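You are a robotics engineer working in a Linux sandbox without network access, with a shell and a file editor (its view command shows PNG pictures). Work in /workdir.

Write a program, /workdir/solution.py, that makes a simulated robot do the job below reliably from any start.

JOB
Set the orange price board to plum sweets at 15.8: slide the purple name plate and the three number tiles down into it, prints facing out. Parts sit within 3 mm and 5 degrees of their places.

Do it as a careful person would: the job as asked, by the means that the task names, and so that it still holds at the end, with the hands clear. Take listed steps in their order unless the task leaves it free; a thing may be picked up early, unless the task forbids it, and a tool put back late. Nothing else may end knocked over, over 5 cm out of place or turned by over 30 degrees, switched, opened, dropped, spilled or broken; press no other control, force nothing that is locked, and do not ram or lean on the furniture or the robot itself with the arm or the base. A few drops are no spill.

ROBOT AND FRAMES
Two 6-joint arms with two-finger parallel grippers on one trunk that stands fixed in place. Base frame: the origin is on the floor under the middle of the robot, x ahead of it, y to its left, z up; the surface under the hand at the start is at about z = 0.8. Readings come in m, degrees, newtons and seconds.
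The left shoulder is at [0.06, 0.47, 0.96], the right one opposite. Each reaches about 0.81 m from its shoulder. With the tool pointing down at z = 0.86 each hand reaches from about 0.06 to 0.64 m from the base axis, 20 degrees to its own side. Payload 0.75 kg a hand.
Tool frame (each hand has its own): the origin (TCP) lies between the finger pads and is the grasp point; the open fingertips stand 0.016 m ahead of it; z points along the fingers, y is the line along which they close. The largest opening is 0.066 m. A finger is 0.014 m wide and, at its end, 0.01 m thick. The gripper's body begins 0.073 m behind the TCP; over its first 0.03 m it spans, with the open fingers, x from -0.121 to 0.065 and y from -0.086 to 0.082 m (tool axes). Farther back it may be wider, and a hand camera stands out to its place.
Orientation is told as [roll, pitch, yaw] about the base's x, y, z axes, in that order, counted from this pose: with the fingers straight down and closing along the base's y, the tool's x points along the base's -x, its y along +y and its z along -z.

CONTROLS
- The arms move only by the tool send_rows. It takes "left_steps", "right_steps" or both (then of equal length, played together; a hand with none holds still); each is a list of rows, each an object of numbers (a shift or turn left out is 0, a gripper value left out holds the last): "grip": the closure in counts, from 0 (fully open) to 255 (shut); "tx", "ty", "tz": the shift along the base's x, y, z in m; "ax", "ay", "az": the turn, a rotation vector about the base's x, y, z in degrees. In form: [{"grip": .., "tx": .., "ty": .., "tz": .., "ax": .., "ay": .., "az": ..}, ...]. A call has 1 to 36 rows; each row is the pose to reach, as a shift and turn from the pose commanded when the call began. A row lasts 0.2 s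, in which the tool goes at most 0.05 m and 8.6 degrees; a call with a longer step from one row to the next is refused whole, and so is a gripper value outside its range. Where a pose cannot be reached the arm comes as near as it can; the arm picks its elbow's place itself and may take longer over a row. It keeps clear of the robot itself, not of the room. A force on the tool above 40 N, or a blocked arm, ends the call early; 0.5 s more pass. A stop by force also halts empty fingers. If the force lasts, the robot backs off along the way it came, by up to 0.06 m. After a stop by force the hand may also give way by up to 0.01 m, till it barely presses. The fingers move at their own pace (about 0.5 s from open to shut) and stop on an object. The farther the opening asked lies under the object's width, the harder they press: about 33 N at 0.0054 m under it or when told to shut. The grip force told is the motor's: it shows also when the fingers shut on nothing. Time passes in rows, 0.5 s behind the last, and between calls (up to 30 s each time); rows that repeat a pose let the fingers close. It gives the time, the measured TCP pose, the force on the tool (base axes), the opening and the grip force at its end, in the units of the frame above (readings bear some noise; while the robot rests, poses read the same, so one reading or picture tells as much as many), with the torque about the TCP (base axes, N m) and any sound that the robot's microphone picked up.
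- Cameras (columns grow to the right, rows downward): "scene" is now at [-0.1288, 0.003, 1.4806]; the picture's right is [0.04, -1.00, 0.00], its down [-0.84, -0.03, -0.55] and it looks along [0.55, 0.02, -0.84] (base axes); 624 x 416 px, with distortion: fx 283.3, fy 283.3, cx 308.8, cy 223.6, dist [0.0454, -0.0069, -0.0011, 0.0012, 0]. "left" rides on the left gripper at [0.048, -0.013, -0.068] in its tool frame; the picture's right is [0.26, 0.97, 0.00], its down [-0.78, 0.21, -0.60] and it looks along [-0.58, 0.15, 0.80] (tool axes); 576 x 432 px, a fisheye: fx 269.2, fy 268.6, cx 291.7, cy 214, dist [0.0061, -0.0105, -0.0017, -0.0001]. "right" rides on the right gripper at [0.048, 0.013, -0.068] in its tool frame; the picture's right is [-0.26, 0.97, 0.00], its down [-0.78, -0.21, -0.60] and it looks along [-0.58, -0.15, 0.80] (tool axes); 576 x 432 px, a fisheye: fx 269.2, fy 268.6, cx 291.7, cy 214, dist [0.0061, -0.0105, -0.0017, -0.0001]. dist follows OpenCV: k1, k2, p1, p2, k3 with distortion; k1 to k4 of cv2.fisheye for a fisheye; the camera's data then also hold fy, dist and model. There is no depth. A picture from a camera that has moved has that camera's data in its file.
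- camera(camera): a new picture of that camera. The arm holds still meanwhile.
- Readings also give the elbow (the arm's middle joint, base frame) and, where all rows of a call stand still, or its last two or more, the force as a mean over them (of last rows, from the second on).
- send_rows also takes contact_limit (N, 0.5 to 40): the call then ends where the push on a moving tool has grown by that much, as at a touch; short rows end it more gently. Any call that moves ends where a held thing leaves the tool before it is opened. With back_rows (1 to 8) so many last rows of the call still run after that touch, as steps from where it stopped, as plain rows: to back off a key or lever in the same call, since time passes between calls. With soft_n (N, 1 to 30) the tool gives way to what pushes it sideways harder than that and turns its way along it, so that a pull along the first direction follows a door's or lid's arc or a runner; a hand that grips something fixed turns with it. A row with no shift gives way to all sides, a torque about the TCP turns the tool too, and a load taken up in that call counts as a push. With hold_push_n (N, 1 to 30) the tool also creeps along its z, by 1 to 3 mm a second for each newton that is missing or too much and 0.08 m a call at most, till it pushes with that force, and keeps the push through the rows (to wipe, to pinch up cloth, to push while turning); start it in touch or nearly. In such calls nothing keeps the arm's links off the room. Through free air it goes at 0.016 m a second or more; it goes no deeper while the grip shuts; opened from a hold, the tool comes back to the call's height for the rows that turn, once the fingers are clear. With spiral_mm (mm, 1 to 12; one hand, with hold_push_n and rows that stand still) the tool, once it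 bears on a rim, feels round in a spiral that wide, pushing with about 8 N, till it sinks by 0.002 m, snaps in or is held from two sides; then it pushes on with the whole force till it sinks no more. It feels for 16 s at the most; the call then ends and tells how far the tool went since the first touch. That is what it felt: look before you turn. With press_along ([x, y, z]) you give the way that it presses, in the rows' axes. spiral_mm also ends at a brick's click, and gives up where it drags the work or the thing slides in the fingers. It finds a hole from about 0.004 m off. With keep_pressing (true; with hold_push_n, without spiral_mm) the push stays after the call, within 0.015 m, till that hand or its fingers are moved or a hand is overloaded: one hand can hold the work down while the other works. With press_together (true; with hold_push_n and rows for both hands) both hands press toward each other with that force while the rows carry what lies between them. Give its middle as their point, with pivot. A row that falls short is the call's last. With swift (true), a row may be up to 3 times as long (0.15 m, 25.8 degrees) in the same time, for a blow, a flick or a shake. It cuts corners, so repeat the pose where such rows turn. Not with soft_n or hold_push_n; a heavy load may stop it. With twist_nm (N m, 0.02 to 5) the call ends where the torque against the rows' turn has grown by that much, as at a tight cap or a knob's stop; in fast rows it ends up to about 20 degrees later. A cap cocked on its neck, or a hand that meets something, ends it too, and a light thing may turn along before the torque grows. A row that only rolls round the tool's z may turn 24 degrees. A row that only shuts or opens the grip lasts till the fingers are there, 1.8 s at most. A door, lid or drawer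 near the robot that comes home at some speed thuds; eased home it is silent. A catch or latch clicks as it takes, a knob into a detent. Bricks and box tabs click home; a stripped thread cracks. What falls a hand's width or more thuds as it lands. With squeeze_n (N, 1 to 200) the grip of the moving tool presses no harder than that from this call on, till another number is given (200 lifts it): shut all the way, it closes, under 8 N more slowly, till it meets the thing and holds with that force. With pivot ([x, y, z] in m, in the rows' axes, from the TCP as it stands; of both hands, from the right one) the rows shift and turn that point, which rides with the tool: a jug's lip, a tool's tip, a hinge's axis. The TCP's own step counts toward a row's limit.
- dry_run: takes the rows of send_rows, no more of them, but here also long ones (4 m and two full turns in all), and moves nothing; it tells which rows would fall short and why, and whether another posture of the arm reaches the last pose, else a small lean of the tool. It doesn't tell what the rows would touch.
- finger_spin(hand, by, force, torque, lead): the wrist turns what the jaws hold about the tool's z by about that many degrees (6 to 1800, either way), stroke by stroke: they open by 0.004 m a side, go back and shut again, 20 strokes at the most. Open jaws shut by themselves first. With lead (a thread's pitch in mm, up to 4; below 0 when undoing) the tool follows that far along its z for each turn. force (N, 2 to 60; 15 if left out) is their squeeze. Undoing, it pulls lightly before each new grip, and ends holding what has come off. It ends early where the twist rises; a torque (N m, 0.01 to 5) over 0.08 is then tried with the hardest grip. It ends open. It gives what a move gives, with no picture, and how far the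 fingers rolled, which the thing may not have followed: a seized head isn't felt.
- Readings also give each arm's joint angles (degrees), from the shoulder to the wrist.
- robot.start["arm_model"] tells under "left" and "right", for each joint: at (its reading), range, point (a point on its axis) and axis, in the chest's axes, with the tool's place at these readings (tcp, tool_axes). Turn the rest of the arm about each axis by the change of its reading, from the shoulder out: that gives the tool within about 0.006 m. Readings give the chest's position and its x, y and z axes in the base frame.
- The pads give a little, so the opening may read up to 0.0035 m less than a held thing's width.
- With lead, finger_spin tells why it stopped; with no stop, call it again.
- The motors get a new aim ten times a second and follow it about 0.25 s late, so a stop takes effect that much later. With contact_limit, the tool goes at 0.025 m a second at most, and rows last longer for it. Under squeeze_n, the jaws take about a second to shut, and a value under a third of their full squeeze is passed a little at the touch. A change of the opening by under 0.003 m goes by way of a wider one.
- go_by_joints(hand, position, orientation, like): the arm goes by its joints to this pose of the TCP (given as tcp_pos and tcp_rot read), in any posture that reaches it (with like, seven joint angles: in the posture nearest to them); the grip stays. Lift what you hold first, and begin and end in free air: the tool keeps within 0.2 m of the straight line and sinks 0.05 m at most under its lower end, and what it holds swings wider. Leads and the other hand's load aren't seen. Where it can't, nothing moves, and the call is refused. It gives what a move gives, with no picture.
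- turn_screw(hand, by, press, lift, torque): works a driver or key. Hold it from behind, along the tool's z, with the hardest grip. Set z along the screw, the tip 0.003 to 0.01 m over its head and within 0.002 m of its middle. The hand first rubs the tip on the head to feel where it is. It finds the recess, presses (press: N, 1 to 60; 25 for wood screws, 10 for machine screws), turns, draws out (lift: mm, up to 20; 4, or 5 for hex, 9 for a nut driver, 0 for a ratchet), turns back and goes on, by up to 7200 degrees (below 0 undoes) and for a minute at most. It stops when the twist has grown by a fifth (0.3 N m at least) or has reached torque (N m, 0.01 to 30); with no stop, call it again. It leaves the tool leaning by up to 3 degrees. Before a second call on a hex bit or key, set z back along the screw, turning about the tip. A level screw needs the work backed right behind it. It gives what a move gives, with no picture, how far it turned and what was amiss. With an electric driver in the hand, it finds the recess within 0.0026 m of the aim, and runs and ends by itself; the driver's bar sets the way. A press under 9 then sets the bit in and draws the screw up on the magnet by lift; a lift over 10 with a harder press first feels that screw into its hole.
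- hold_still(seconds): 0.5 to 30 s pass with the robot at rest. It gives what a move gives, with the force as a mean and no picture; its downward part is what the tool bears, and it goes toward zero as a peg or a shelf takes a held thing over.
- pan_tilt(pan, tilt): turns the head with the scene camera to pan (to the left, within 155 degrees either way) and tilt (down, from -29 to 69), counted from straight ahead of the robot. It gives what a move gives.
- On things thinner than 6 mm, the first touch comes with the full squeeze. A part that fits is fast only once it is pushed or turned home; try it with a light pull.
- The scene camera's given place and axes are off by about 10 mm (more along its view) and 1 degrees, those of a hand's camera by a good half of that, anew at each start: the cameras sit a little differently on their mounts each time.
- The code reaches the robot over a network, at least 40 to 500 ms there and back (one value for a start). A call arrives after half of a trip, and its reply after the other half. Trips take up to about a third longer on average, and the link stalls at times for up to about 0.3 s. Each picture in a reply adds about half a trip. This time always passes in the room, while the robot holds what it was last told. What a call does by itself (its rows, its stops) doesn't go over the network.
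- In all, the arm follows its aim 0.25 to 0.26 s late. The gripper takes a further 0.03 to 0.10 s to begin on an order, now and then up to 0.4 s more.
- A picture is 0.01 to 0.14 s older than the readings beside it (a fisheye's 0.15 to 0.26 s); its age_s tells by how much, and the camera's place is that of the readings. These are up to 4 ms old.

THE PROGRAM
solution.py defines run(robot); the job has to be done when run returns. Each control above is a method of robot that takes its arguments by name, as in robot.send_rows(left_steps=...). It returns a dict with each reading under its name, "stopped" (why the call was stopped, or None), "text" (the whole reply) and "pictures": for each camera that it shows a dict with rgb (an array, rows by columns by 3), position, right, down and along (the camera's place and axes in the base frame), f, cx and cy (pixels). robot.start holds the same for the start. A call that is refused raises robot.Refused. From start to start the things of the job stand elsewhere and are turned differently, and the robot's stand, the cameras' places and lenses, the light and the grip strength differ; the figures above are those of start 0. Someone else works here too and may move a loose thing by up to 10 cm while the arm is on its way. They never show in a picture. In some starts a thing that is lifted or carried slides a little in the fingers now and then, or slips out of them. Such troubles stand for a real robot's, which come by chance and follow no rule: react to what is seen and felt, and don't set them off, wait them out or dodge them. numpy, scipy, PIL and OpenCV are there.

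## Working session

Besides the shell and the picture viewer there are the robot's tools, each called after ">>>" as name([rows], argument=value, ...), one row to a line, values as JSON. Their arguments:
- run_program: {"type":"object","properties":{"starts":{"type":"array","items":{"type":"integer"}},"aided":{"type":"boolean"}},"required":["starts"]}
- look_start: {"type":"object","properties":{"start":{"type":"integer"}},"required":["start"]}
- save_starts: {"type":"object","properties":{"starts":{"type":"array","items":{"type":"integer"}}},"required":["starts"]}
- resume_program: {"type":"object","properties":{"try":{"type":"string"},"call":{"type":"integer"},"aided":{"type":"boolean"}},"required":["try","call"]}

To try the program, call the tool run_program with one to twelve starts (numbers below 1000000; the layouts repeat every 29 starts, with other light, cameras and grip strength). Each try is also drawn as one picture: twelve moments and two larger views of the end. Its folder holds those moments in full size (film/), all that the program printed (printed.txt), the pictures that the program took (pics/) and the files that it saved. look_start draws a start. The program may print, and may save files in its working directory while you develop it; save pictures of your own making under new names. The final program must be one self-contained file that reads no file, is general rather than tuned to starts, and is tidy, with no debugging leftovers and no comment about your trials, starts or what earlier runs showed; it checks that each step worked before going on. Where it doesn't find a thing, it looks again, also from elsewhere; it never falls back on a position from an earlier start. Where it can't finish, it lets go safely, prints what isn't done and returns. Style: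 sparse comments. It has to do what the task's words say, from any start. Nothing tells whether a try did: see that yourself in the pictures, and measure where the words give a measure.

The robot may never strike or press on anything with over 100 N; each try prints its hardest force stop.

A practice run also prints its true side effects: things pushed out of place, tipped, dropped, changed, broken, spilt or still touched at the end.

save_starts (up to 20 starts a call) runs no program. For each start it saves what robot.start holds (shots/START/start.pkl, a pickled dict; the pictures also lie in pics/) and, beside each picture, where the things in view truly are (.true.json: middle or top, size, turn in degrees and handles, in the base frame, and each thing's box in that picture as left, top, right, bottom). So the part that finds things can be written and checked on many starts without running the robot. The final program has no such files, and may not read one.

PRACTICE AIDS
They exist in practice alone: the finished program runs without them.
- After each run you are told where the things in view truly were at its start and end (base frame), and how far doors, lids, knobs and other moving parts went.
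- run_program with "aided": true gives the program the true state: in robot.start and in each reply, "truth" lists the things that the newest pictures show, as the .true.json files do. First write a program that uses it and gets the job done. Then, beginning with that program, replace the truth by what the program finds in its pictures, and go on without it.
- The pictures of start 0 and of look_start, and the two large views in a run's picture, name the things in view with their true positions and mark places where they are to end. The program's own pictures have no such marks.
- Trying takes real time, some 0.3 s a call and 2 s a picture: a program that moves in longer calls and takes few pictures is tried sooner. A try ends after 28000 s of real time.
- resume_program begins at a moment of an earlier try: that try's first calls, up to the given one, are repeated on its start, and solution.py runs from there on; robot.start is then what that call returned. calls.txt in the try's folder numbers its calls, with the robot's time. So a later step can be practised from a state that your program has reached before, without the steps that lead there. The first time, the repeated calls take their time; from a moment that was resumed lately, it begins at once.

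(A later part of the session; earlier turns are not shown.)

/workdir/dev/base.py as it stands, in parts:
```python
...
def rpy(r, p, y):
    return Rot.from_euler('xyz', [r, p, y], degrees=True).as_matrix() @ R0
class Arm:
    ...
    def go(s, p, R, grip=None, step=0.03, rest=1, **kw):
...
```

View /tmp/m0.png

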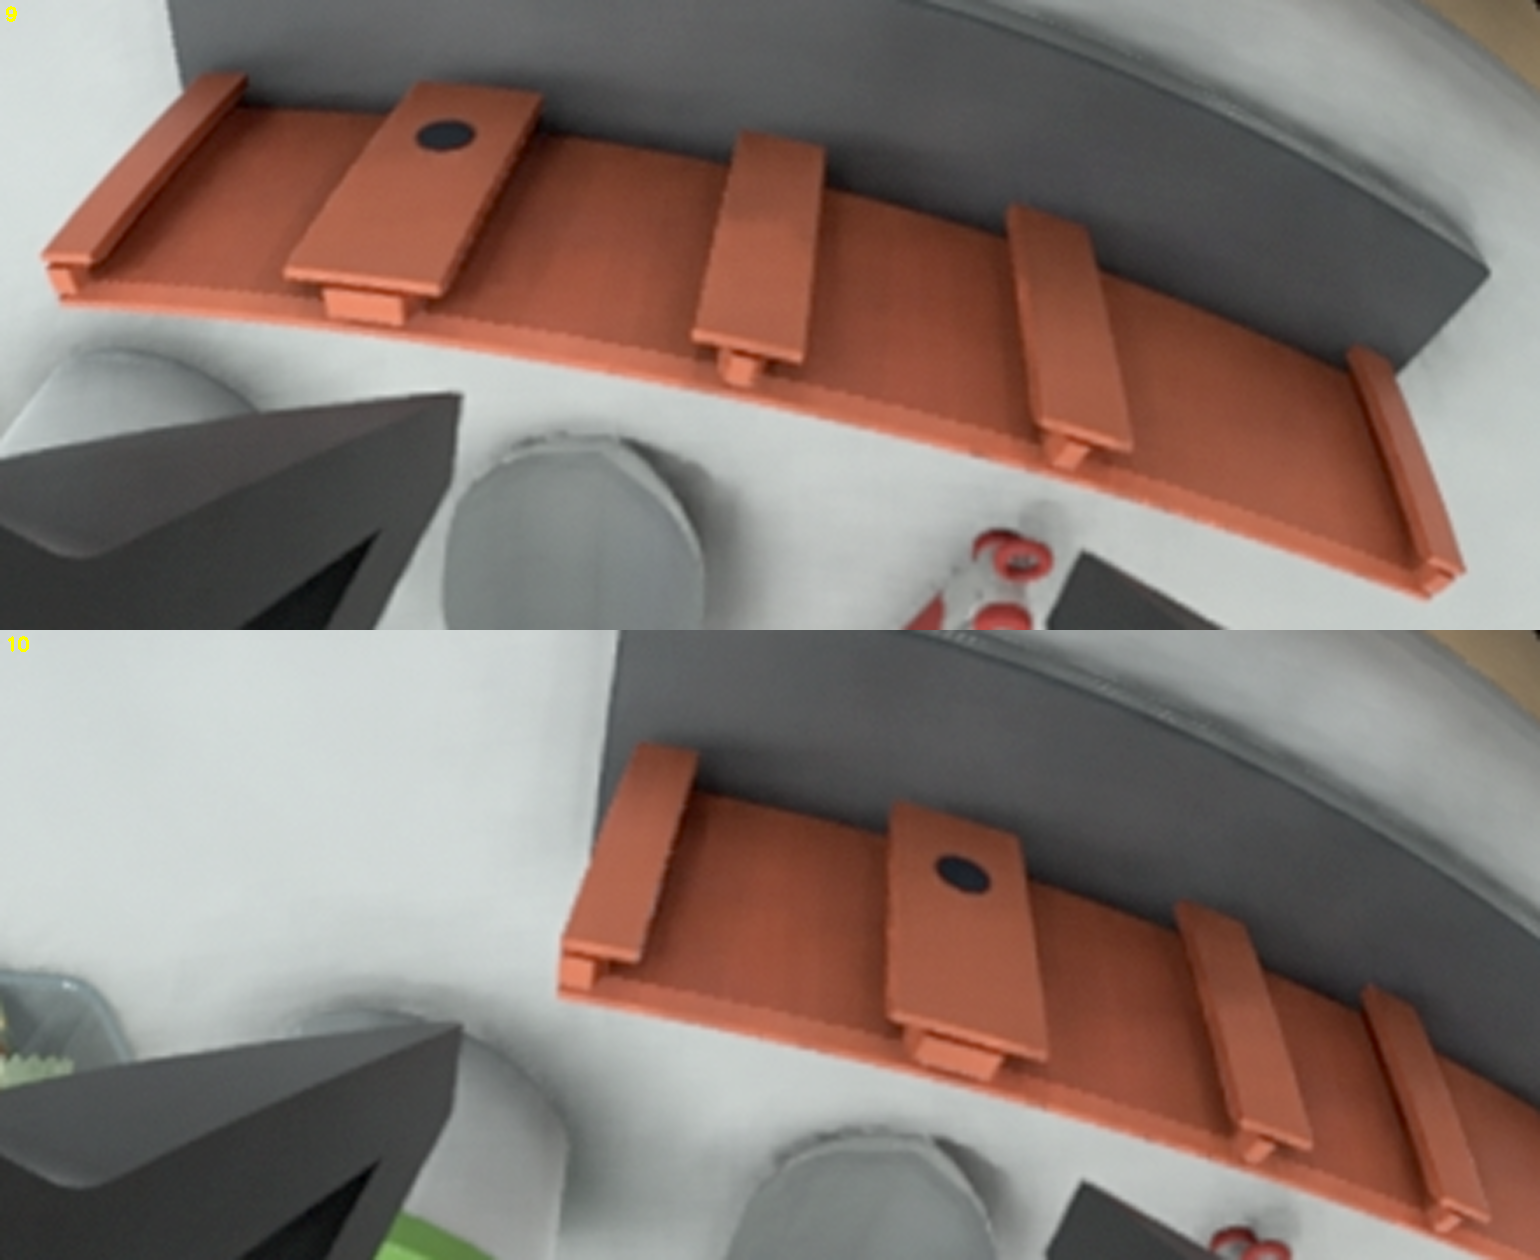

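View /tmp/m1.png

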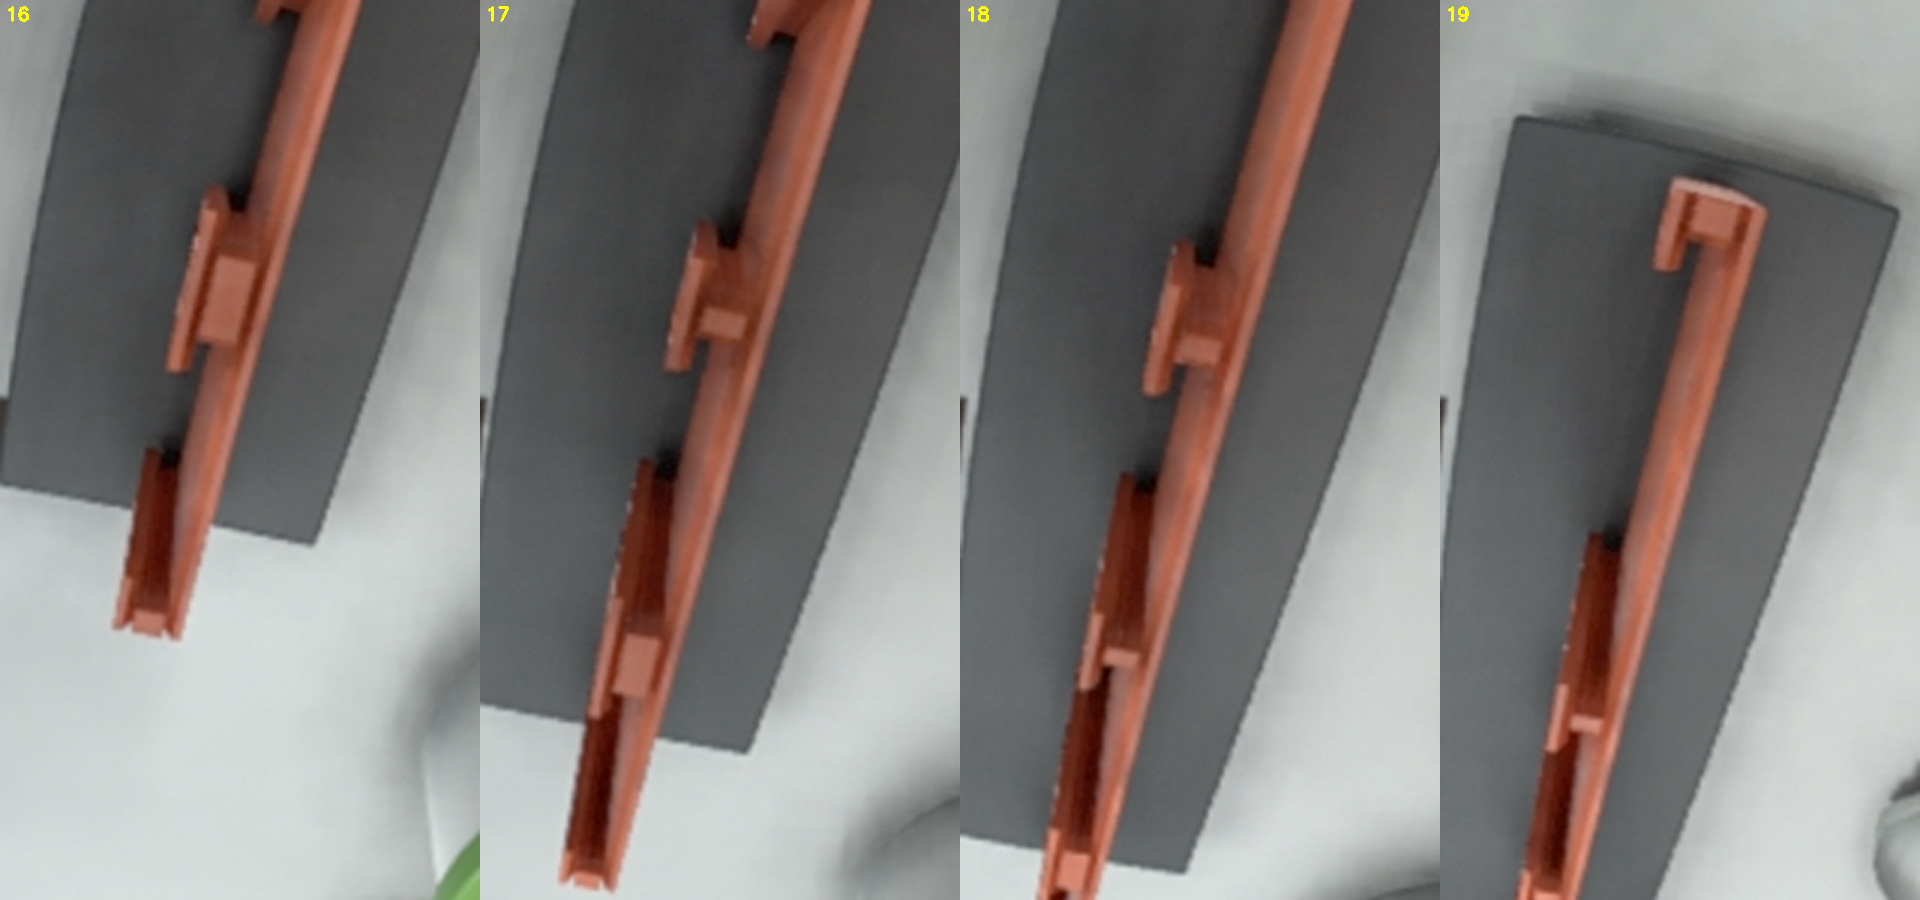

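```bash
cd /workdir; cat > dev/geo.py <<'E'
import numpy as np, cv2
from scipy.spatial.transform import Rotation as Rot
def T_(R=np.eye(3), p=(0,0,0)):
    T=np.eye(4); T[:3,:3]=R; T[:3,3]=p; return T
def inv(T):
    return T_(T[:3,:3].T, -T[:3,:3].T@T[:3,3])
def ap(T,P): return np.asarray(P)@T[:3,:3].T+T[:3,3]
def expm(v): return T_(Rot.from_rotvec(v[3:]).as_matrix(), v[:3])
def logm(T): return np.r_[T[:3,3],Rot.from_matrix(T[:3,:3]).as_rotvec()]
def campose(pic):
    u,_,vt=np.linalg.svd(np.c_[pic['right'],pic['down'],pic['along']])
    return T_(u@vt,pic['position'])
def proj(pic,P):
    P=np.asarray(P,float);k=pic['dist']
    if pic['model']=='fisheye':
        r=np.hypot(P[...,0],P[...,1])+1e-12
        t=np.arctan2(r,P[...,2]);t2=t*t
        d=t*(1+t2*(k[0]+t2*(k[1]+t2*(k[2]+t2*k[3]))))/r
        x,y=P[...,0]*d,P[...,1]*d
    else:
        a,b=P[...,0]/P[...,2],P[...,1]/P[...,2];r2=a*a+b*b
        g=1+r2*(k[0]+r2*(k[1]+r2*k[4]))
        x=a*g+2*k[2]*a*b+k[3]*(r2+2*a*a);y=b*g+k[2]*(r2+2*b*b)+2*k[3]*a*b
    return np.stack([pic['f']*x+pic['cx'],pic['fy']*y+pic['cy']],-1)
def rays(pic,uv):
    uv=np.asarray(uv,float);k=pic['dist']
    x=(uv[...,0]-pic['cx'])/pic['f'];y=(uv[...,1]-pic['cy'])/pic['fy']
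    d=np.hypot(x,y)+1e-12;t=d.copy()
    for _ in range(8):
        t2=t*t;t=d/(1+t2*(k[0]+t2*(k[1]+t2*(k[2]+t2*k[3]))))
    s=np.sin(t)/d
    return np.stack([x*s,y*s,np.cos(t)],-1)
def draw(pic,T,segs,box,sc=4,col=(0,255,0),gamma=0.7,im=None):
    x0,y0,x1,y1=box
    if im is None:
        im=(255*(pic['rgb'][y0:y1,x0:x1,::-1]/255.)**gamma).astype(np.uint8)
        im=cv2.resize(im,None,fx=sc,fy=sc,interpolation=cv2.INTER_CUBIC)
    for a,b in segs:
        P=np.linspace(a,b,20)
        uv=(proj(pic,ap(T,P))-[x0,y0]+0.5)*sc-0.5
        cv2.polylines(im,[np.round(uv*16).astype(np.int32)],False,col,1,cv2.LINE_AA,4)
    return im
def grid(pic,box,sc,gamma=0.7,step=10):
    x0,y0,x1,y1=box
    im=(255*(pic['rgb'][y0:y1,x0:x1,::-1]/255.)**gamma).astype(np.uint8)
    return cv2.resize(im,None,fx=sc,fy=sc,interpolation=cv2.INTER_CUBIC)
E
python3 - <<'E'
import sys;sys.path.insert(0,'dev')
from geo import *
import pickle
log=pickle.load(open('runs/004_start0/log.pkl','rb'))
P=[r['pictures']['left'] for t,r in log]
cv2.imwrite('/tmp/m0.png',np.vstack([grid(P[1],(20,20,480,190),4),grid(P[2],(100,20,560,210),4)]))
E
```

```text
(no output)
```

View /tmp/m0.png

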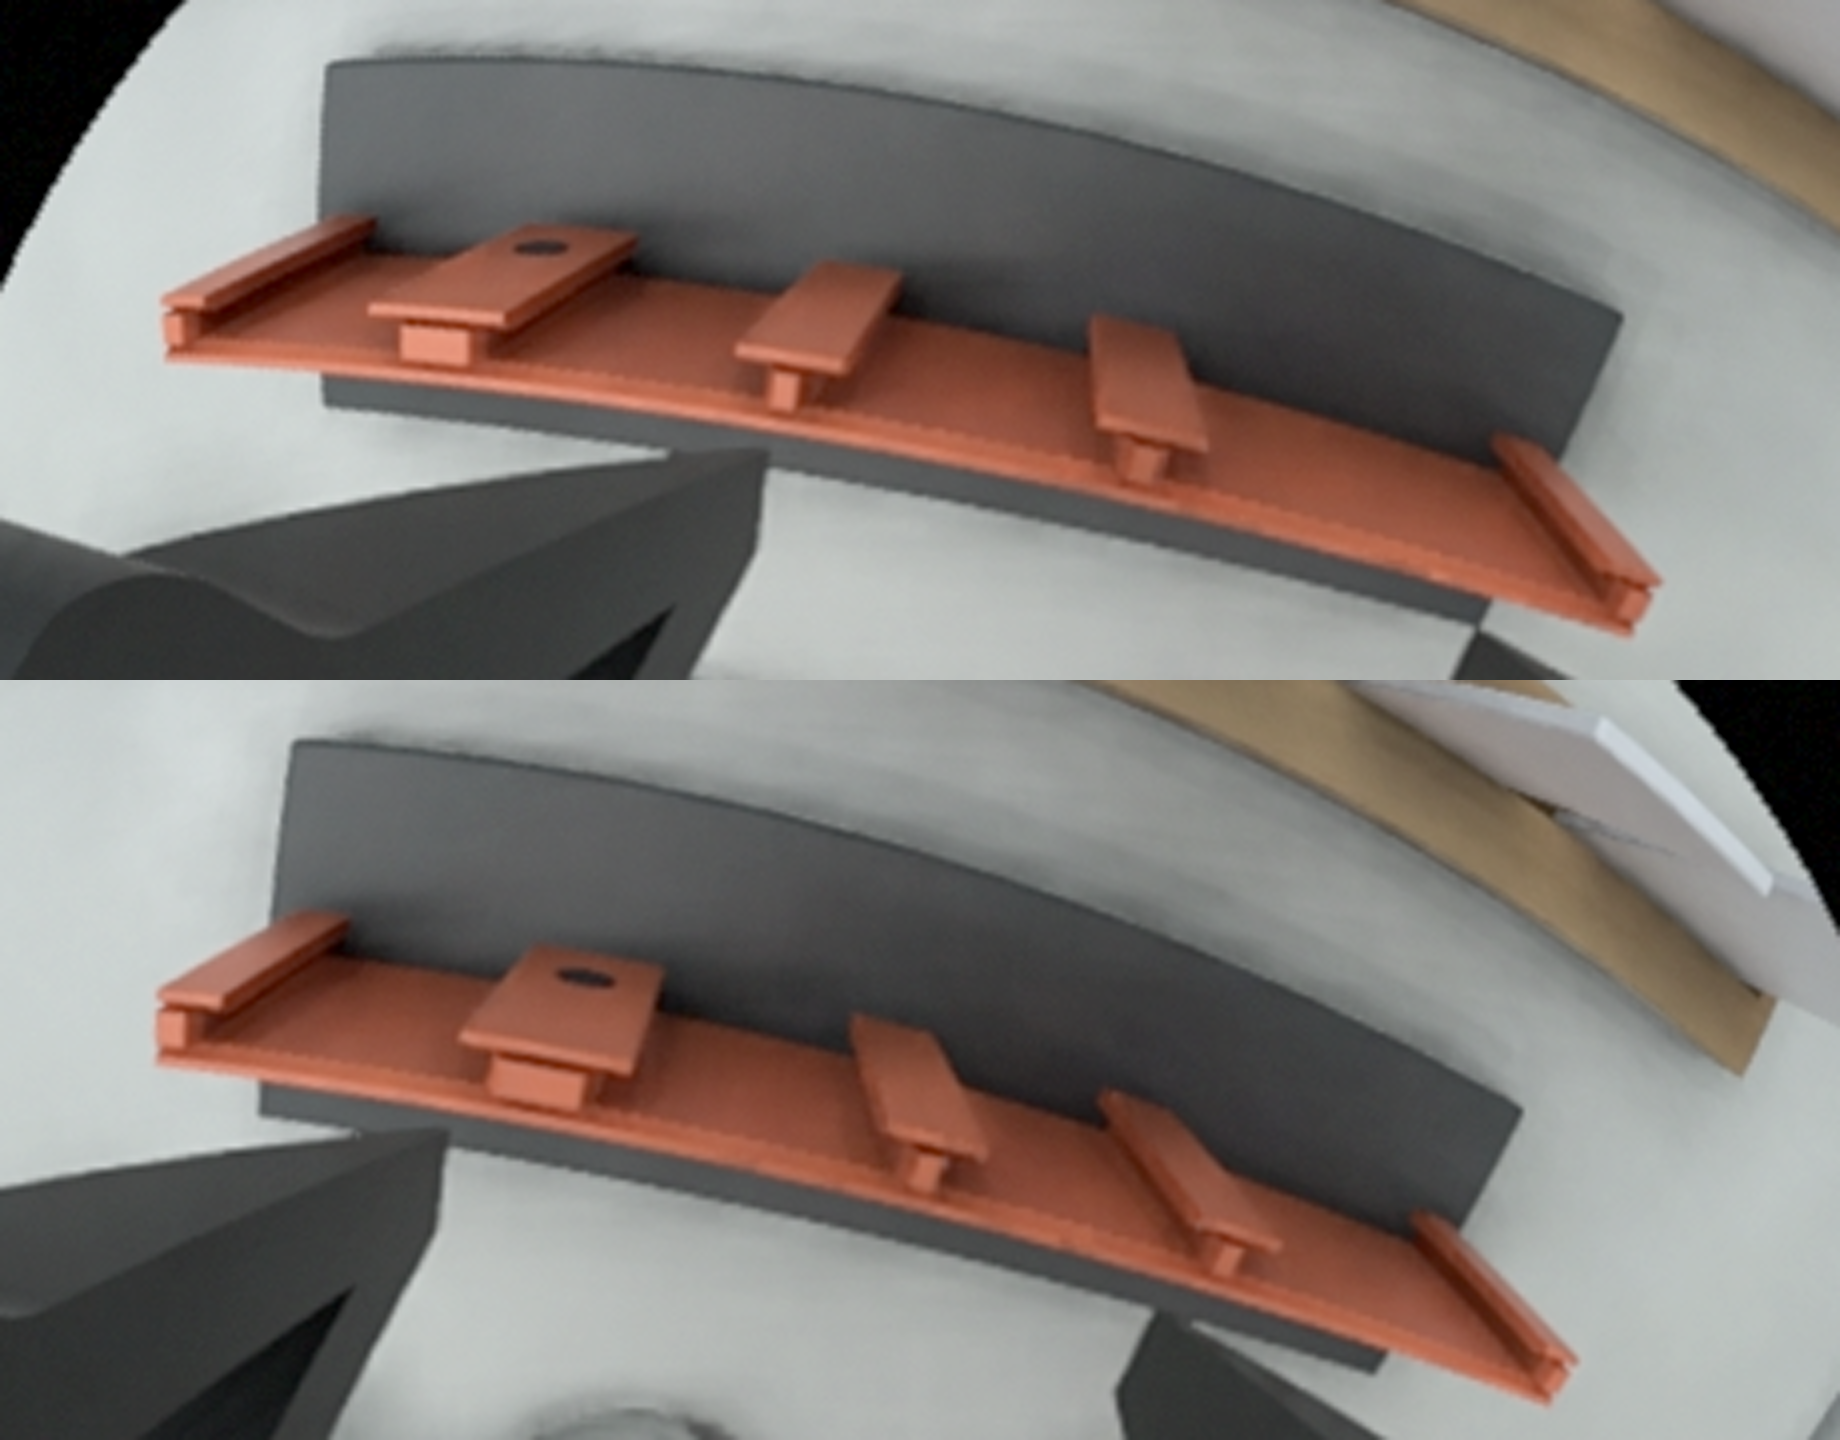

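```bash
cd /workdir; cat > dev/ba0.py <<'E'
import sys;sys.path.insert(0,'dev')
from geo import *
import pickle
from scipy.optimize import least_squares
log=pickle.load(open('runs/004_start0/log.pkl','rb'))
P=[r['pictures']['left'] for t,r in log]
def mk(off,sc,dy,base,wall,lips,ribs):
    o={}
    for k,v in base.items(): o['b'+k]=v
    o['wL'],o['wR']=wall
    for i,l in enumerate(lips):
        for k,v in zip(('tl','tr','bl','br'),l): o[f'l{i}{k}']=v
    for i,l in enumerate(ribs):
        for k,v in zip(('fl','fr','bl','br'),l): o[f'r{i+1}{k}']=v
    return {k:(np.array(v)-[0,dy]+0.5)/sc-0.5+off for k,v in o.items()}
O={1:mk((20,20),4,0,dict(FL=(328,62),FR=(1622,317),BL=(324,405),BR=(1478,627)),[(167,358),(1632,635)],
 [[(163,299),(205,299),(335,215),(375,217)],[(370,306),(503,318),(512,225),(636,232)],[(737,347),(845,364),(820,261),(901,272)],[(1098,425),(1208,445),(1092,316),(1175,329)],[(1615,570),(1661,580),(1493,436),(1530,443)]],
 [[(402,325),(470,330),(402,357),(468,364)],[(775,372),(800,375),(770,403),(795,408)],[(1133,447),(1160,451),(1127,477),(1152,482)]]),
2:mk((100,20),4,680,dict(FL=(294,741),FR=(1522,1110),BL=(259,1112),BR=(1374,1373)),[(158,1061),(1549,1405)],
 [[(159,990),(221,996),(305,910),(349,915)],[(461,1037),(631,1066),(533,946),(665,968)],[(884,1129),(988,1152),(852,1014),(930,1033)],[(1200,1222),(1280,1245),(1100,1091),(1163,1112)],[(1545,1352),(1578,1360),(1412,1213),(1440,1219)]],
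 [[(494,1062),(586,1077),(491,1093),(582,1109)],[(917,1154),(942,1159),(912,1186),(936,1193)],[(1219,1243),(1241,1248),(1211,1272),(1231,1278)]]),
9:mk((80,20),3.5,0,dict(FR=(1490,271)),[(62,302),(1427,600)],
 [[(43,256),(92,258),(203,73),(246,74)],[(286,269),(441,284),(416,82),(542,94)],[(693,332),(803,352),(742,131),(826,148)],[(1038,420),(1133,443),(1010,204),(1086,226)],[(1430,563),(1465,570),(1348,347),(1381,354)]],
 [[(323,290),(404,297),(326,317),(403,326)],[(726,354),(755,358),(723,381),(752,387)],[(1066,440),(1090,445),(1054,464),(1078,470)]])}
g=dict(hb=10,xw=10,zl=66,xl=-3,xl2=-3,zr=66,xrf=0,xrb=5,wl=-116,wr=116)
for i,(a,b) in enumerate([(-116,-106),(-75,-50),(-15,0),(30,45),(106,116)]): g[f'l{i}l']=a;g[f'l{i}r']=b
for i,(a,b) in enumerate([(-70,-56),(-10,-5),(35,40)]): g[f'r{i+1}l']=a;g[f'r{i+1}r']=b
K=list(g)
def pt(n,g):
    if n[0]=='b': return [-36 if n[1]=='F' else 36,-122 if n[2]=='L' else 122,g['hb']]
    if n[0]=='w': return [g['xw'],g['w'+n[1].lower()],66]
    if n[0]=='l': return [g['xl'] if n[2]=='t' else g['xl2'],g[n[:2]+n[3]],g['zl'] if n[2]=='t' else g['hb']]
    return [g['xrf'] if n[2]=='f' else g['xrb'],g[n[:2]+n[3]],g['zr']]
TB=T_(p=[.445,.25,.8])
def res(x):
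    gg=dict(zip(K,x));r=[]
    for j,(i,o) in enumerate(O.items()):
        T=inv(campose(P[i])@expm(x[len(K)+6*j:][:6]))@TB
        r+=list((proj(P[i],ap(T,np.array([pt(n,gg) for n in o])/1e3))-np.array(list(o.values()))).ravel())
    return np.array(r)
s=least_squares(res,np.r_[list(g.values()),np.zeros(18)],x_scale='jac',loss='soft_l1',f_scale=0.5)
print(np.std(s.fun));print({k:round(v,2) for k,v in zip(K,s.x.tolist())})
for j,i in enumerate(O):
    v=s.x[len(K)+6*j:][:6];R=campose(P[i])[:3,:3]
    print(i,R@v[:3]*1e3,np.degrees(R@v[3:]))
E
python3 dev/ba0.py
```

```text
0.621713456928351
{'hb': 13.43, 'xw': 5.44, 'zl': 65.9, 'xl': -4.39, 'xl2': -4.88, 'zr': 66.36, 'xrf': -2.05, 'xrb': 2.68, 'wl': -116.78, 'wr': 117.32, 'l0l': -116.91, 'l0r': -107.45, 'l1l': -74.24, 'l1r': -52.06, 'l2l': -18.77, 'l2r': -4.55, 'l3l': 28.66, 'l3r': 43.18, 'l4l': 107.44, 'l4r': 115.91, 'r1l': -68.76, 'r1r': -57.19, 'r2l': -13.51, 'r2r': -9.98, 'r3l': 33.86, 'r3r': 37.46}
1 [ 1.99594374 -7.4171629   1.67999323] [ 1.79102011 -2.07893996 -0.49465184]
2 [ 1.29764395 -8.64572222  0.87067725] [ 1.44436725 -2.36474044 -0.31892662]
9 [ -0.54584057 -10.66077927   6.40188941] [ 0.23112873 -1.54276237 -1.7972951 ]
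```

```bash
cd /workdir; cat > dev/edge0.py <<'E'
import sys;sys.path.insert(0,'dev')
from geo import *
from scipy.spatial import ConvexHull
from scipy.ndimage import map_coordinates
TABLE,BASE,ORANGE,TILE,WOOD,FINGER=range(6)
def prism(xs,ys,zs):
    return np.array([[x,y,z] for (x0,x1),(y0,y1),z in zip(xs,ys,zs) for x,y in ((x0,y0),(x1,y0),(x1,y1),(x0,y1))],float)/1e3
def box(x,y,z): return prism([x,x],[y,y],z)
def hull(V):
    h=ConvexHull(V);E=[]
    for i,s in enumerate(h.simplices):
        for k,j in enumerate(h.neighbors[i]):
            if j>i and h.equations[i,:3]@h.equations[j,:3]<0.999:
                E.append(np.delete(s,k))
    return np.unique(h.equations.round(7),axis=0),np.array(E)
def cast(planes,o,D):
    best=np.full(len(D),np.inf);idx=np.full(len(D),-1);face=np.zeros(len(D),int)
    for i,Q in enumerate(planes):
        a=D@Q[:,:3].T;b=-(Q[:,:3]@o+Q[:,3])
        t=b/np.where(np.abs(a)<1e-12,1e-12,a)
        tt=np.where(a<0,t,-np.inf);t0=tt.max(1);t1=np.where(a>=0,t,np.inf).min(1)
        m=(t0<t1)&(t0>0)&(t0<best)
        best[m]=t0[m];idx[m]=i;face[m]=tt.argmax(1)[m]
    return best,idx,face
def board(g):
    hb,H=g['hb'],66;c=g['c'];ch=g['ch'];cr=g['cr']
    S=[(box((-36,36),(-122,122),(0,hb)),BASE)]
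    Y=(-g['Y'],g['Y'])
    S.append((prism([(g['x2'],g['x3'])]*2+[(g['x2']+c,g['x3'])],[Y]*3,(hb,H-ch,H)),ORANGE))
    R=[(-g['Y'],g['r0']),(g['r1l'],g['r1r']),(g['r2l'],g['r2r']),(g['r3l'],g['r3r']),(g['r4'],g['Y'])]
    for i,(a,b) in enumerate(R):
        l,r=(i>0),(i<4)
        S.append((prism([(g['x1'],g['x2'])]*3,[(a,b),(a,b),(a+cr*l,b-cr*r)],(hb,H-ch,H)),ORANGE))
        S.append((prism([(g['x0'],g['x1'])]*2+[(g['x0'],g['x1']-g['cl'])],[(a-g['ov']*l,b+g['ov']*r)]*3,(hb,H-ch,H)),ORANGE))
    return S
G0=dict(hb=13,c=1.2,cl=1.0,ch=4,cr=1,Y=117,x0=-4.5,x1=-2.5,x2=2.7,x3=5.5,r0=-112,r1l=-69.8,r1r=-56.2,r2l=-14.3,r2r=-9.2,r3l=33,r3r=38.3,r4=111,ov=4.5)
E
cat > dev/ba1.py <<'E'
import sys;sys.path.insert(0,'dev')
from edge0 import *
import pickle
log=pickle.load(open('runs/004_start0/log.pkl','rb'))
P=[r['pictures']['left'] for t,r in log]
TB=T_(p=[.445,.25,.8])
use=list(range(20))
def fmask(use):
    mx=np.max([P[i]['rgb'].min(2) for i in use],0)
    return cv2.dilate((mx<62).astype(np.uint8),np.ones((9,9)))>0
M=fmask(use)
def samples(S,pic,T,inner):
    H=[hull(V) for V,_ in S];kind=np.array([k for _,k in S]+[TABLE])
    o=inv(T)[:3,3];rows=[]
    for si,((V,k),(Q,E)) in enumerate(zip(S,H)):
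        for a,b in E:
            uv=proj(pic,ap(T,np.linspace(V[a],V[b],6)));L=np.linalg.norm(np.diff(uv,axis=0),axis=1).sum()
            n=int(L/4)
            for f in (np.arange(n)+0.5)/max(n,1): rows.append((si,a,b,f))
    rows=np.array(rows)
    off=np.cumsum([0]+[len(V) for V,_ in S]);ia=(off[rows[:,0].astype(int)]+rows[:,1]).astype(int);ib=(off[rows[:,0].astype(int)]+rows[:,2]).astype(int);f=rows[:,3:]
    VV=np.vstack([V for V,_ in S]);X=VV[ia]*(1-f)+VV[ib]*f
    uv=proj(pic,ap(T,X));t=proj(pic,ap(T,X+1e-3*(VV[ib]-VV[ia])))-uv;t/=np.linalg.norm(t,axis=1)[:,None];n=t[:,::-1]*[1,-1]
    pl=[h[0] for h in H]
    d=np.linalg.norm(X-o,axis=1);tt,_,_=cast(pl,o,(X-o)/d[:,None]);ok=tt>d-2e-4
    ok&=(uv[:,0]>6)&(uv[:,0]<569)&(uv[:,1]>6)&(uv[:,1]<425)
    ok[ok]&=~M[uv[ok,1].astype(int),uv[ok,0].astype(int)]
    C=[];F=[]
    for s in (-2,-.15,.15,2):
        _,i,fc=cast(pl,o,rays(pic,uv+s*n)@T[:3,:3]);C.append(kind[i]);F.append(i*100+fc)
    sil=(C[0]==C[1])&(C[2]==C[3])&(C[1]!=C[2])
    inn=(F[0]==F[1])&(F[2]==F[3])&(F[1]!=F[2])&(C[1]==ORANGE)&(C[2]==ORANGE)&inner
    ok&=sil|inn
    return dict(ia=ia[ok],ib=ib[ok],f=f[ok],uv=uv[ok],n=n[ok],a=C[1][ok],b=C[2][ok])
def measure(pic,s,R):
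    im=pic['rgb'].astype(float)
    d=np.arange(-R-1,R+1.01,0.5);n=s['n'];t=n[:,::-1]*[1,-1]
    pts=s['uv'][:,None,None]+d[None,:,None,None]*n[:,None,None]+np.array([-1.3,0,1.3])[None,None,:,None]*t[:,None,None]
    pr=np.stack([map_coordinates(im[...,c],[pts[...,1],pts[...,0]],order=1,mode='nearest').mean(2) for c in range(3)],-1)
    W=np.zeros((len(n),3));a,b=s['a'],s['b']
    W[(a==TABLE)&(b==BASE)]=-1/3;W[(a==BASE)&(b==TABLE)]=1/3
    W[(a==BASE)&(b==ORANGE)]=[1,-.2,-.2];W[(a==ORANGE)&(b==BASE)]=[-1,.2,.2]
    W[(a==TABLE)&(b==ORANGE)]=[0.2,-.6,-.6];W[(a==ORANGE)&(b==TABLE)]=[-.2,.6,.6]
    W[a==b]=[.5,.4,.1]
    f=np.einsum('ijk,ik->ij',pr,W);g=f[:,3:]-f[:,:-3];g[a==b]=np.abs(g[a==b]);dd=(d[3:]+d[:-3])/2
    k=np.clip(g.argmax(1),1,g.shape[1]-2);i=np.arange(len(k));l,c,r=g[i,k-1],g[i,k],g[i,k+1]
    ok=(c>=l)&(c>=r)&(c>8)
    e=dd[k]+0.25*(l-r)/np.minimum(l-2*c+r,-1e-9)
    return e,ok
g=dict(G0);K=list(g)
Ts={}
for i in use:
    T=campose(P[i]);T=T_(Rot.from_rotvec(np.radians([1.5,-2.2,-.5])).as_matrix()@T[:3,:3],T[:3,3]+[.0015,-.008,.001])
    if 8<=i<=10: T=campose(P[i]);T=T_(Rot.from_rotvec(np.radians([.2,-1.5,-1.8])).as_matrix()@T[:3,:3],T[:3,3]+[-.0005,-.0106,.006])
    if i>10: T=campose(P[i])
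    Ts[i]=inv(T)@TB
def step(R,free,inner,ids):
    S=board(g);VV=np.vstack([V for V,_ in S]);dV={k:np.vstack([V for V,_ in board({**g,k:g[k]+0.01})]) for k in free}
    A=[];B=[];rep={}
    for j,i in enumerate(ids):
        s=samples(S,P[i],Ts[i],inner);e,ok=measure(P[i],s,R)
        pr=lambda T,V:((proj(P[i],ap(T,V[s['ia']]*(1-s['f'])+V[s['ib']]*s['f']))-s['uv'])*s['n']).sum(1)
        J=np.zeros((len(e),6*len(ids)+len(free)))
        for c in range(6): J[:,6*j+c]=pr(expm(np.eye(6)[c]*1e-5)@Ts[i],VV)/1e-5
        for c,k in enumerate(free): J[:,6*len(ids)+c]=pr(Ts[i],dV[k])/0.01
        A.append(J[ok]);B.append(e[ok]);rep[i]=(int(ok.sum()),len(ok),round(float(np.median(np.abs(e[ok]))),2))
    A=np.vstack(A);B=np.concatenate(B);x=np.zeros(A.shape[1]);pri=np.r_[np.tile([1/.01]*3+[1/.05]*3,len(ids)),np.full(len(free),3.)]
    for it in range(8):
        w=1/(1+((B-A@x)/max(0.3,R/5))**2)/max(0.3,R/5)**2*0.1
        H=A.T@(A*w[:,None])+np.diag(pri**2);x=np.linalg.solve(H,A.T@(w*B))
    for j,i in enumerate(ids): Ts[i]=expm(x[6*j:6*j+6])@Ts[i]
    for c,k in enumerate(free): g[k]+=x[6*len(ids)+c]
    return rep
for R in (30,25,20,14,10,8,6,4,3,3):
    for i in use: rep=step(R,[],False,[i])
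for R in (3,3,2,2,2,1.5,1.5,1.5,1.5,1.5):
    rep=step(R,K,True,use)
print(rep);print({k:round(float(v),2) for k,v in g.items()})
for i in use:
    C=campose(P[i]);Tt=TB@inv(Ts[i]);print(i,((Tt[:3,3]-C[:3,3])*1e3).round(1),Rot.from_matrix(Tt[:3,:3]@C[:3,:3].T).as_rotvec(degrees=True).round(2))
pickle.dump((g,Ts),open('/tmp/ba1.pkl','wb'))
ims=[]
for i,bx in ((9,(80,20,520,200)),(2,(100,20,540,200))):
    im=grid(P[i],bx,4);s=samples(board(g),P[i],Ts[i],True)
    for u in s['uv']: cv2.circle(im,tuple(np.round(((u-bx[:2]+.5)*4-.5)*16).astype(int)),20,(0,255,0),-1,cv2.LINE_AA,4)
    ims.append(im)
cv2.imwrite('/tmp/m0.png',np.vstack(ims))
E
time python3 dev/ba1.py
```

```text
{0: (524, 630, 0.18), 1: (572, 670, 0.17), 2: (533, 634, 0.17), 3: (482, 573, 0.21), 4: (493, 587, 0.12), 5: (564, 627, 0.1), 6: (462, 507, 0.12), 7: (313, 327, 0.11), 8: (485, 587, 0.12), 9: (550, 665, 0.11), 10: (413, 548, 0.22), 11: (274, 350, 0.11), 12: (336, 444, 0.23), 13: (340, 432, 0.13), 14: (306, 369, 0.12), 15: (200, 237, 0.11), 16: (253, 282, 0.11), 17: (412, 487, 0.12), 18: (491, 588, 0.12), 19: (413, 519, 0.16)}
{'hb': 13.52, 'c': 1.58, 'cl': 1.47, 'ch': 2.92, 'cr': 1.46, 'Y': 116.83, 'x0': -5.55, 'x1': -2.5, 'x2': 2.48, 'x3': 5.55, 'r0': -111.02, 'r1l': -69.87, 'r1r': -55.68, 'r2l': -14.34, 'r2r': -8.26, 'r3l': 33.07, 'r3r': 39.17, 'r4': 110.82, 'ov': 4.07}
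0 [ 1.3 -4.5  1.6] [ 1.64 -2.15 -0.71]
1 [ 0.9 -5.9  1. ] [ 1.4  -2.36 -0.65]
2 [ 0.4 -7.7  0.7] [ 1.26 -2.53 -0.48]
3 [ 0.  -9.1 -0.1] [ 1.14 -2.69 -0.3 ]
4 [ 0.6 -9.1  0.2] [ 1.21 -2.51 -0.27]
5 [ 0.9 -8.2 -0.1] [ 1.57 -2.48 -0.47]
6 [ 1.4 -6.7  0.6] [ 1.72 -2.27 -0.61]
7 [ 1.6 -5.5 -0.1] [ 1.93 -2.21 -0.71]
8 [-0.3 -7.7  6.1] [ 0.45 -1.61 -1.92]
9 [-1.3 -9.7  5.8] [ 0.05 -1.75 -1.94]
10 [ -5.2 -11.6   1.6] [ 0.12 -3.97 -1.54]
11 [ -5.3 -10.8   4.3] [ 2.32 -3.02 -0.12]
12 [ -4.  -15.9   5.6] [ 3.56 -2.62 -0.44]
13 [-4.1 -9.4  4.2] [ 2.29 -2.8  -0.33]
14 [ -5.1 -11.1   4.2] [ 2.17 -2.93 -0.2 ]
15 [ -5.6 -12.6   3.5] [ 2.19 -3.04 -0.03]
16 [ -5.6 -12.2   3.4] [ 2.05 -3.02 -0.31]
17 [ -4.7 -10.6   3.6] [ 2.07 -2.94 -0.57]
18 [-4.1 -9.6  4. ] [ 2.23 -2.76 -0.7 ]
19 [ -3.6 -12.3   4.3] [ 2.37 -2.55 -0.79]
real	0m50.333s
user	0m51.420s
sys	0m0.690s
```

View /tmp/m0.png

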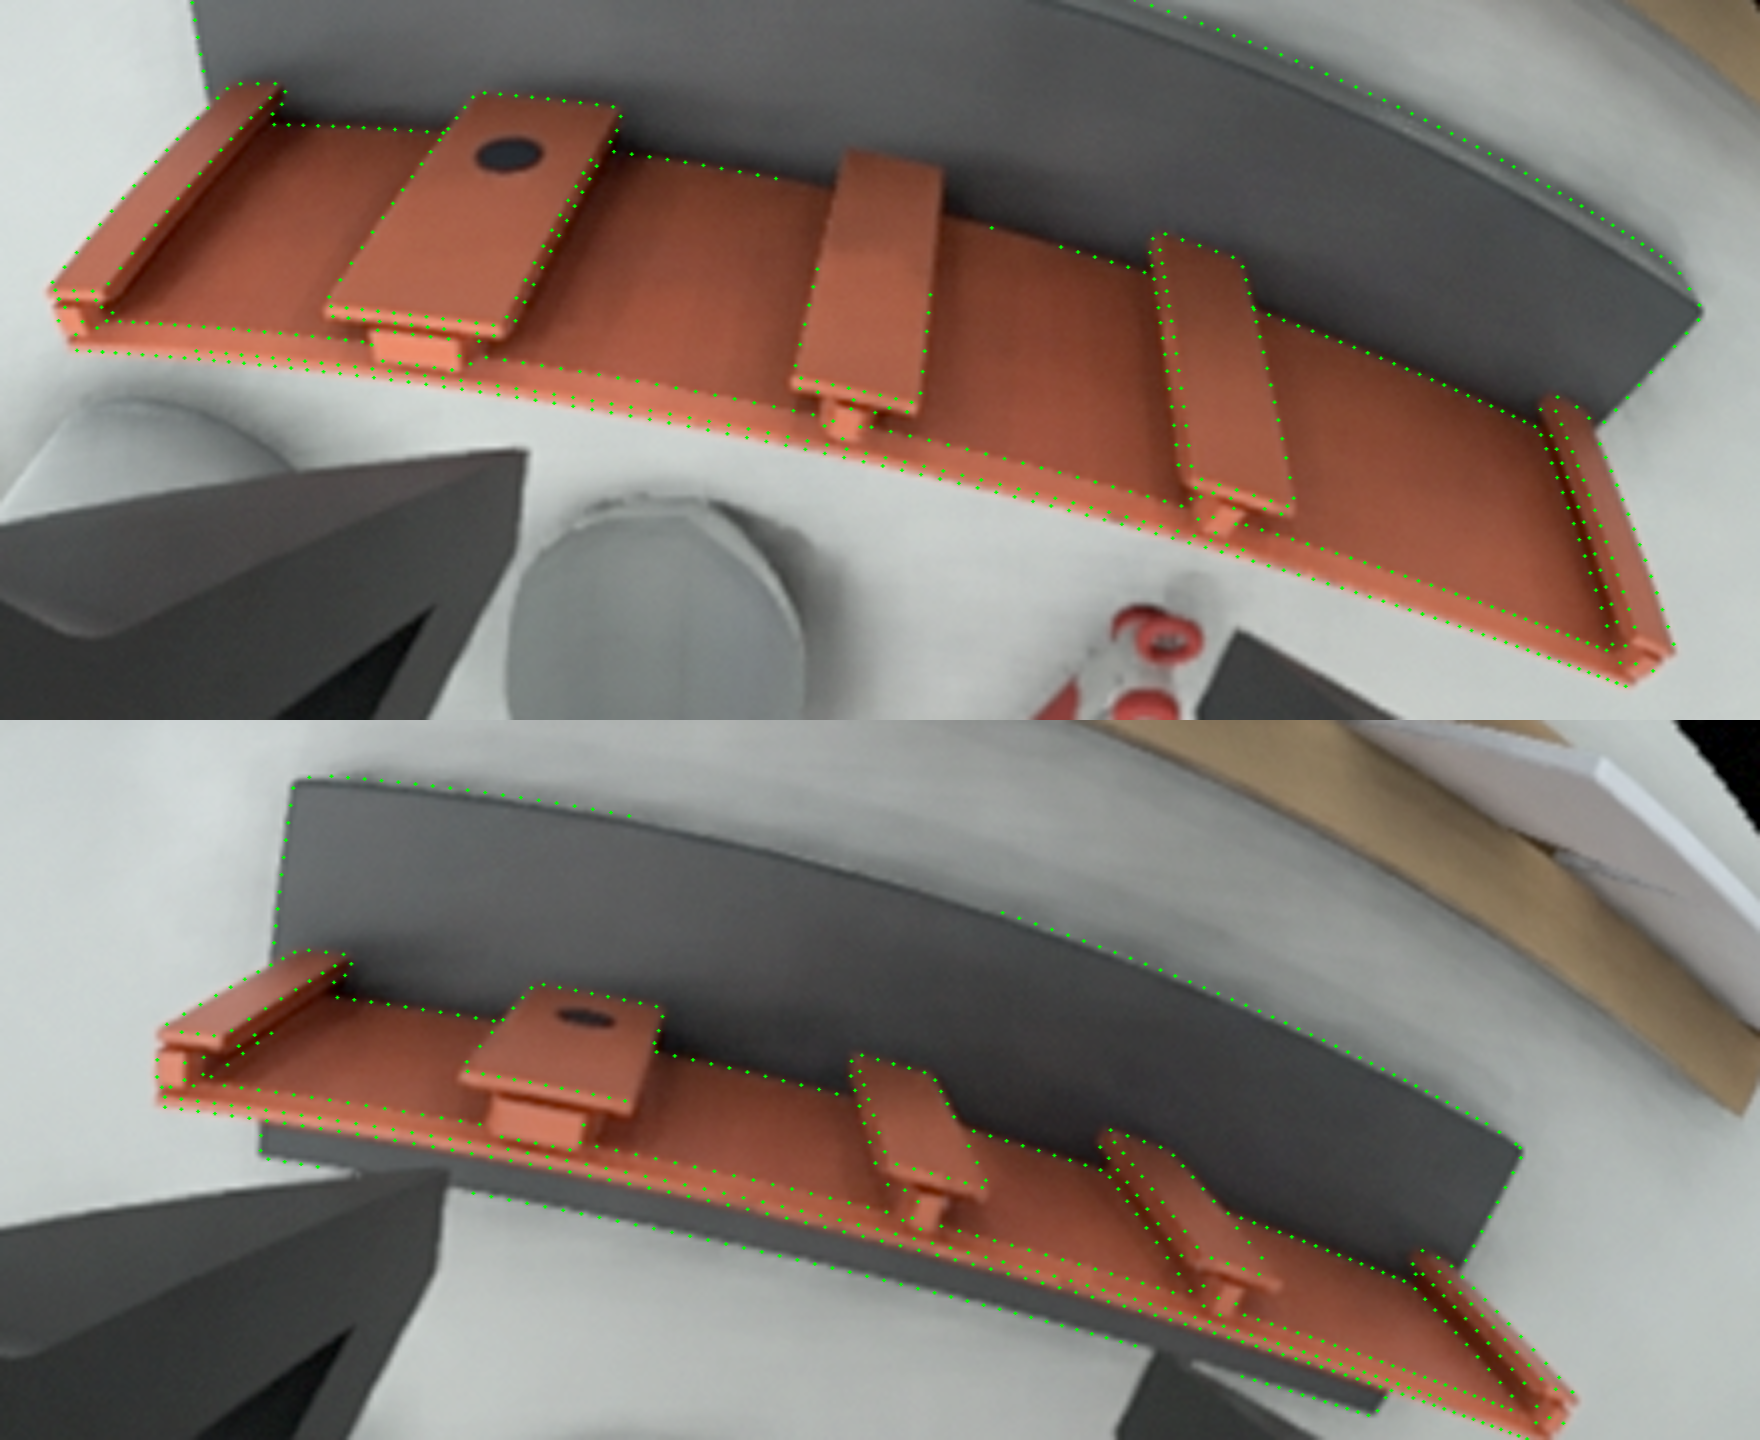

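```bash
cd /workdir; cat >> dev/base.py <<'E'
class Rec:
    def __init__(s, robot):
        s._r = robot; s.log = [('start', {}, robot.start)]; s.start = robot.start; s.Refused = robot.Refused
    def __getattr__(s, n):
        def f(**k):
            r = getattr(s._r, n)(**k); s.log.append((n, k, r)); return r
        return f
E
cat dev/base.py > solution.py; cat >> solution.py <<'E'
def run(robot):
    robot = Rec(robot)
    L, Rr = Arm(robot, 'left'), Arm(robot, 'right')
    b = np.array([0.445, 0.25, 0.833])
    Rr.go([0.3, -0.3, 1.05], rpy(0, 0, 0))
    G = Rot.from_euler('x', -20, degrees=True).as_matrix() @ rpy(0, 0, -90)
    c = b + [0.005, 0.02, 0.115]
    L.go(c + [0, 0, 0.05], G)
    L.go(c, G); robot.camera(camera='left')
    rng = np.random.default_rng(0)
    for ax in range(3):
        for d in (4, 8, 12, 11, 9, 6, 3, 0, -3, -6, -9, -12, -8, -4, 0):
            L.go(c + np.eye(3)[ax] * d / 1e3, G, rest=0)
            if d in (12, 0, -12, 6, -6): robot.camera(camera='left')
    for ax in range(3):
        for d in (1, 2, 3, 2.5, 2, 1, 0, -1, -2, -3, -2, -1, 0):
            L.go(c, Rot.from_rotvec(np.eye(3)[ax] * d, degrees=True).as_matrix() @ G, rest=0)
            if d in (3, 0, -3): robot.camera(camera='left')
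    robot.hold_still(seconds=3)
    for i in range(25):
        L.go(c + rng.uniform(-1, 1, 3) * [.04, .1, .02] + [0, 0, 0.01], Rot.from_rotvec(rng.normal(0, 3, 3), degrees=True).as_matrix() @ G, rest=i % 2, step=(0.03, 0.01, 0.005)[i % 3] if i % 3 == 0 else 0.01)
        if i % 2: robot.camera(camera='left')
        if i % 5 == 0: robot.hold_still(seconds=1)
    pickle.dump(robot.log, open('log.pkl', 'wb'))
E
```

```text
(no output)
```

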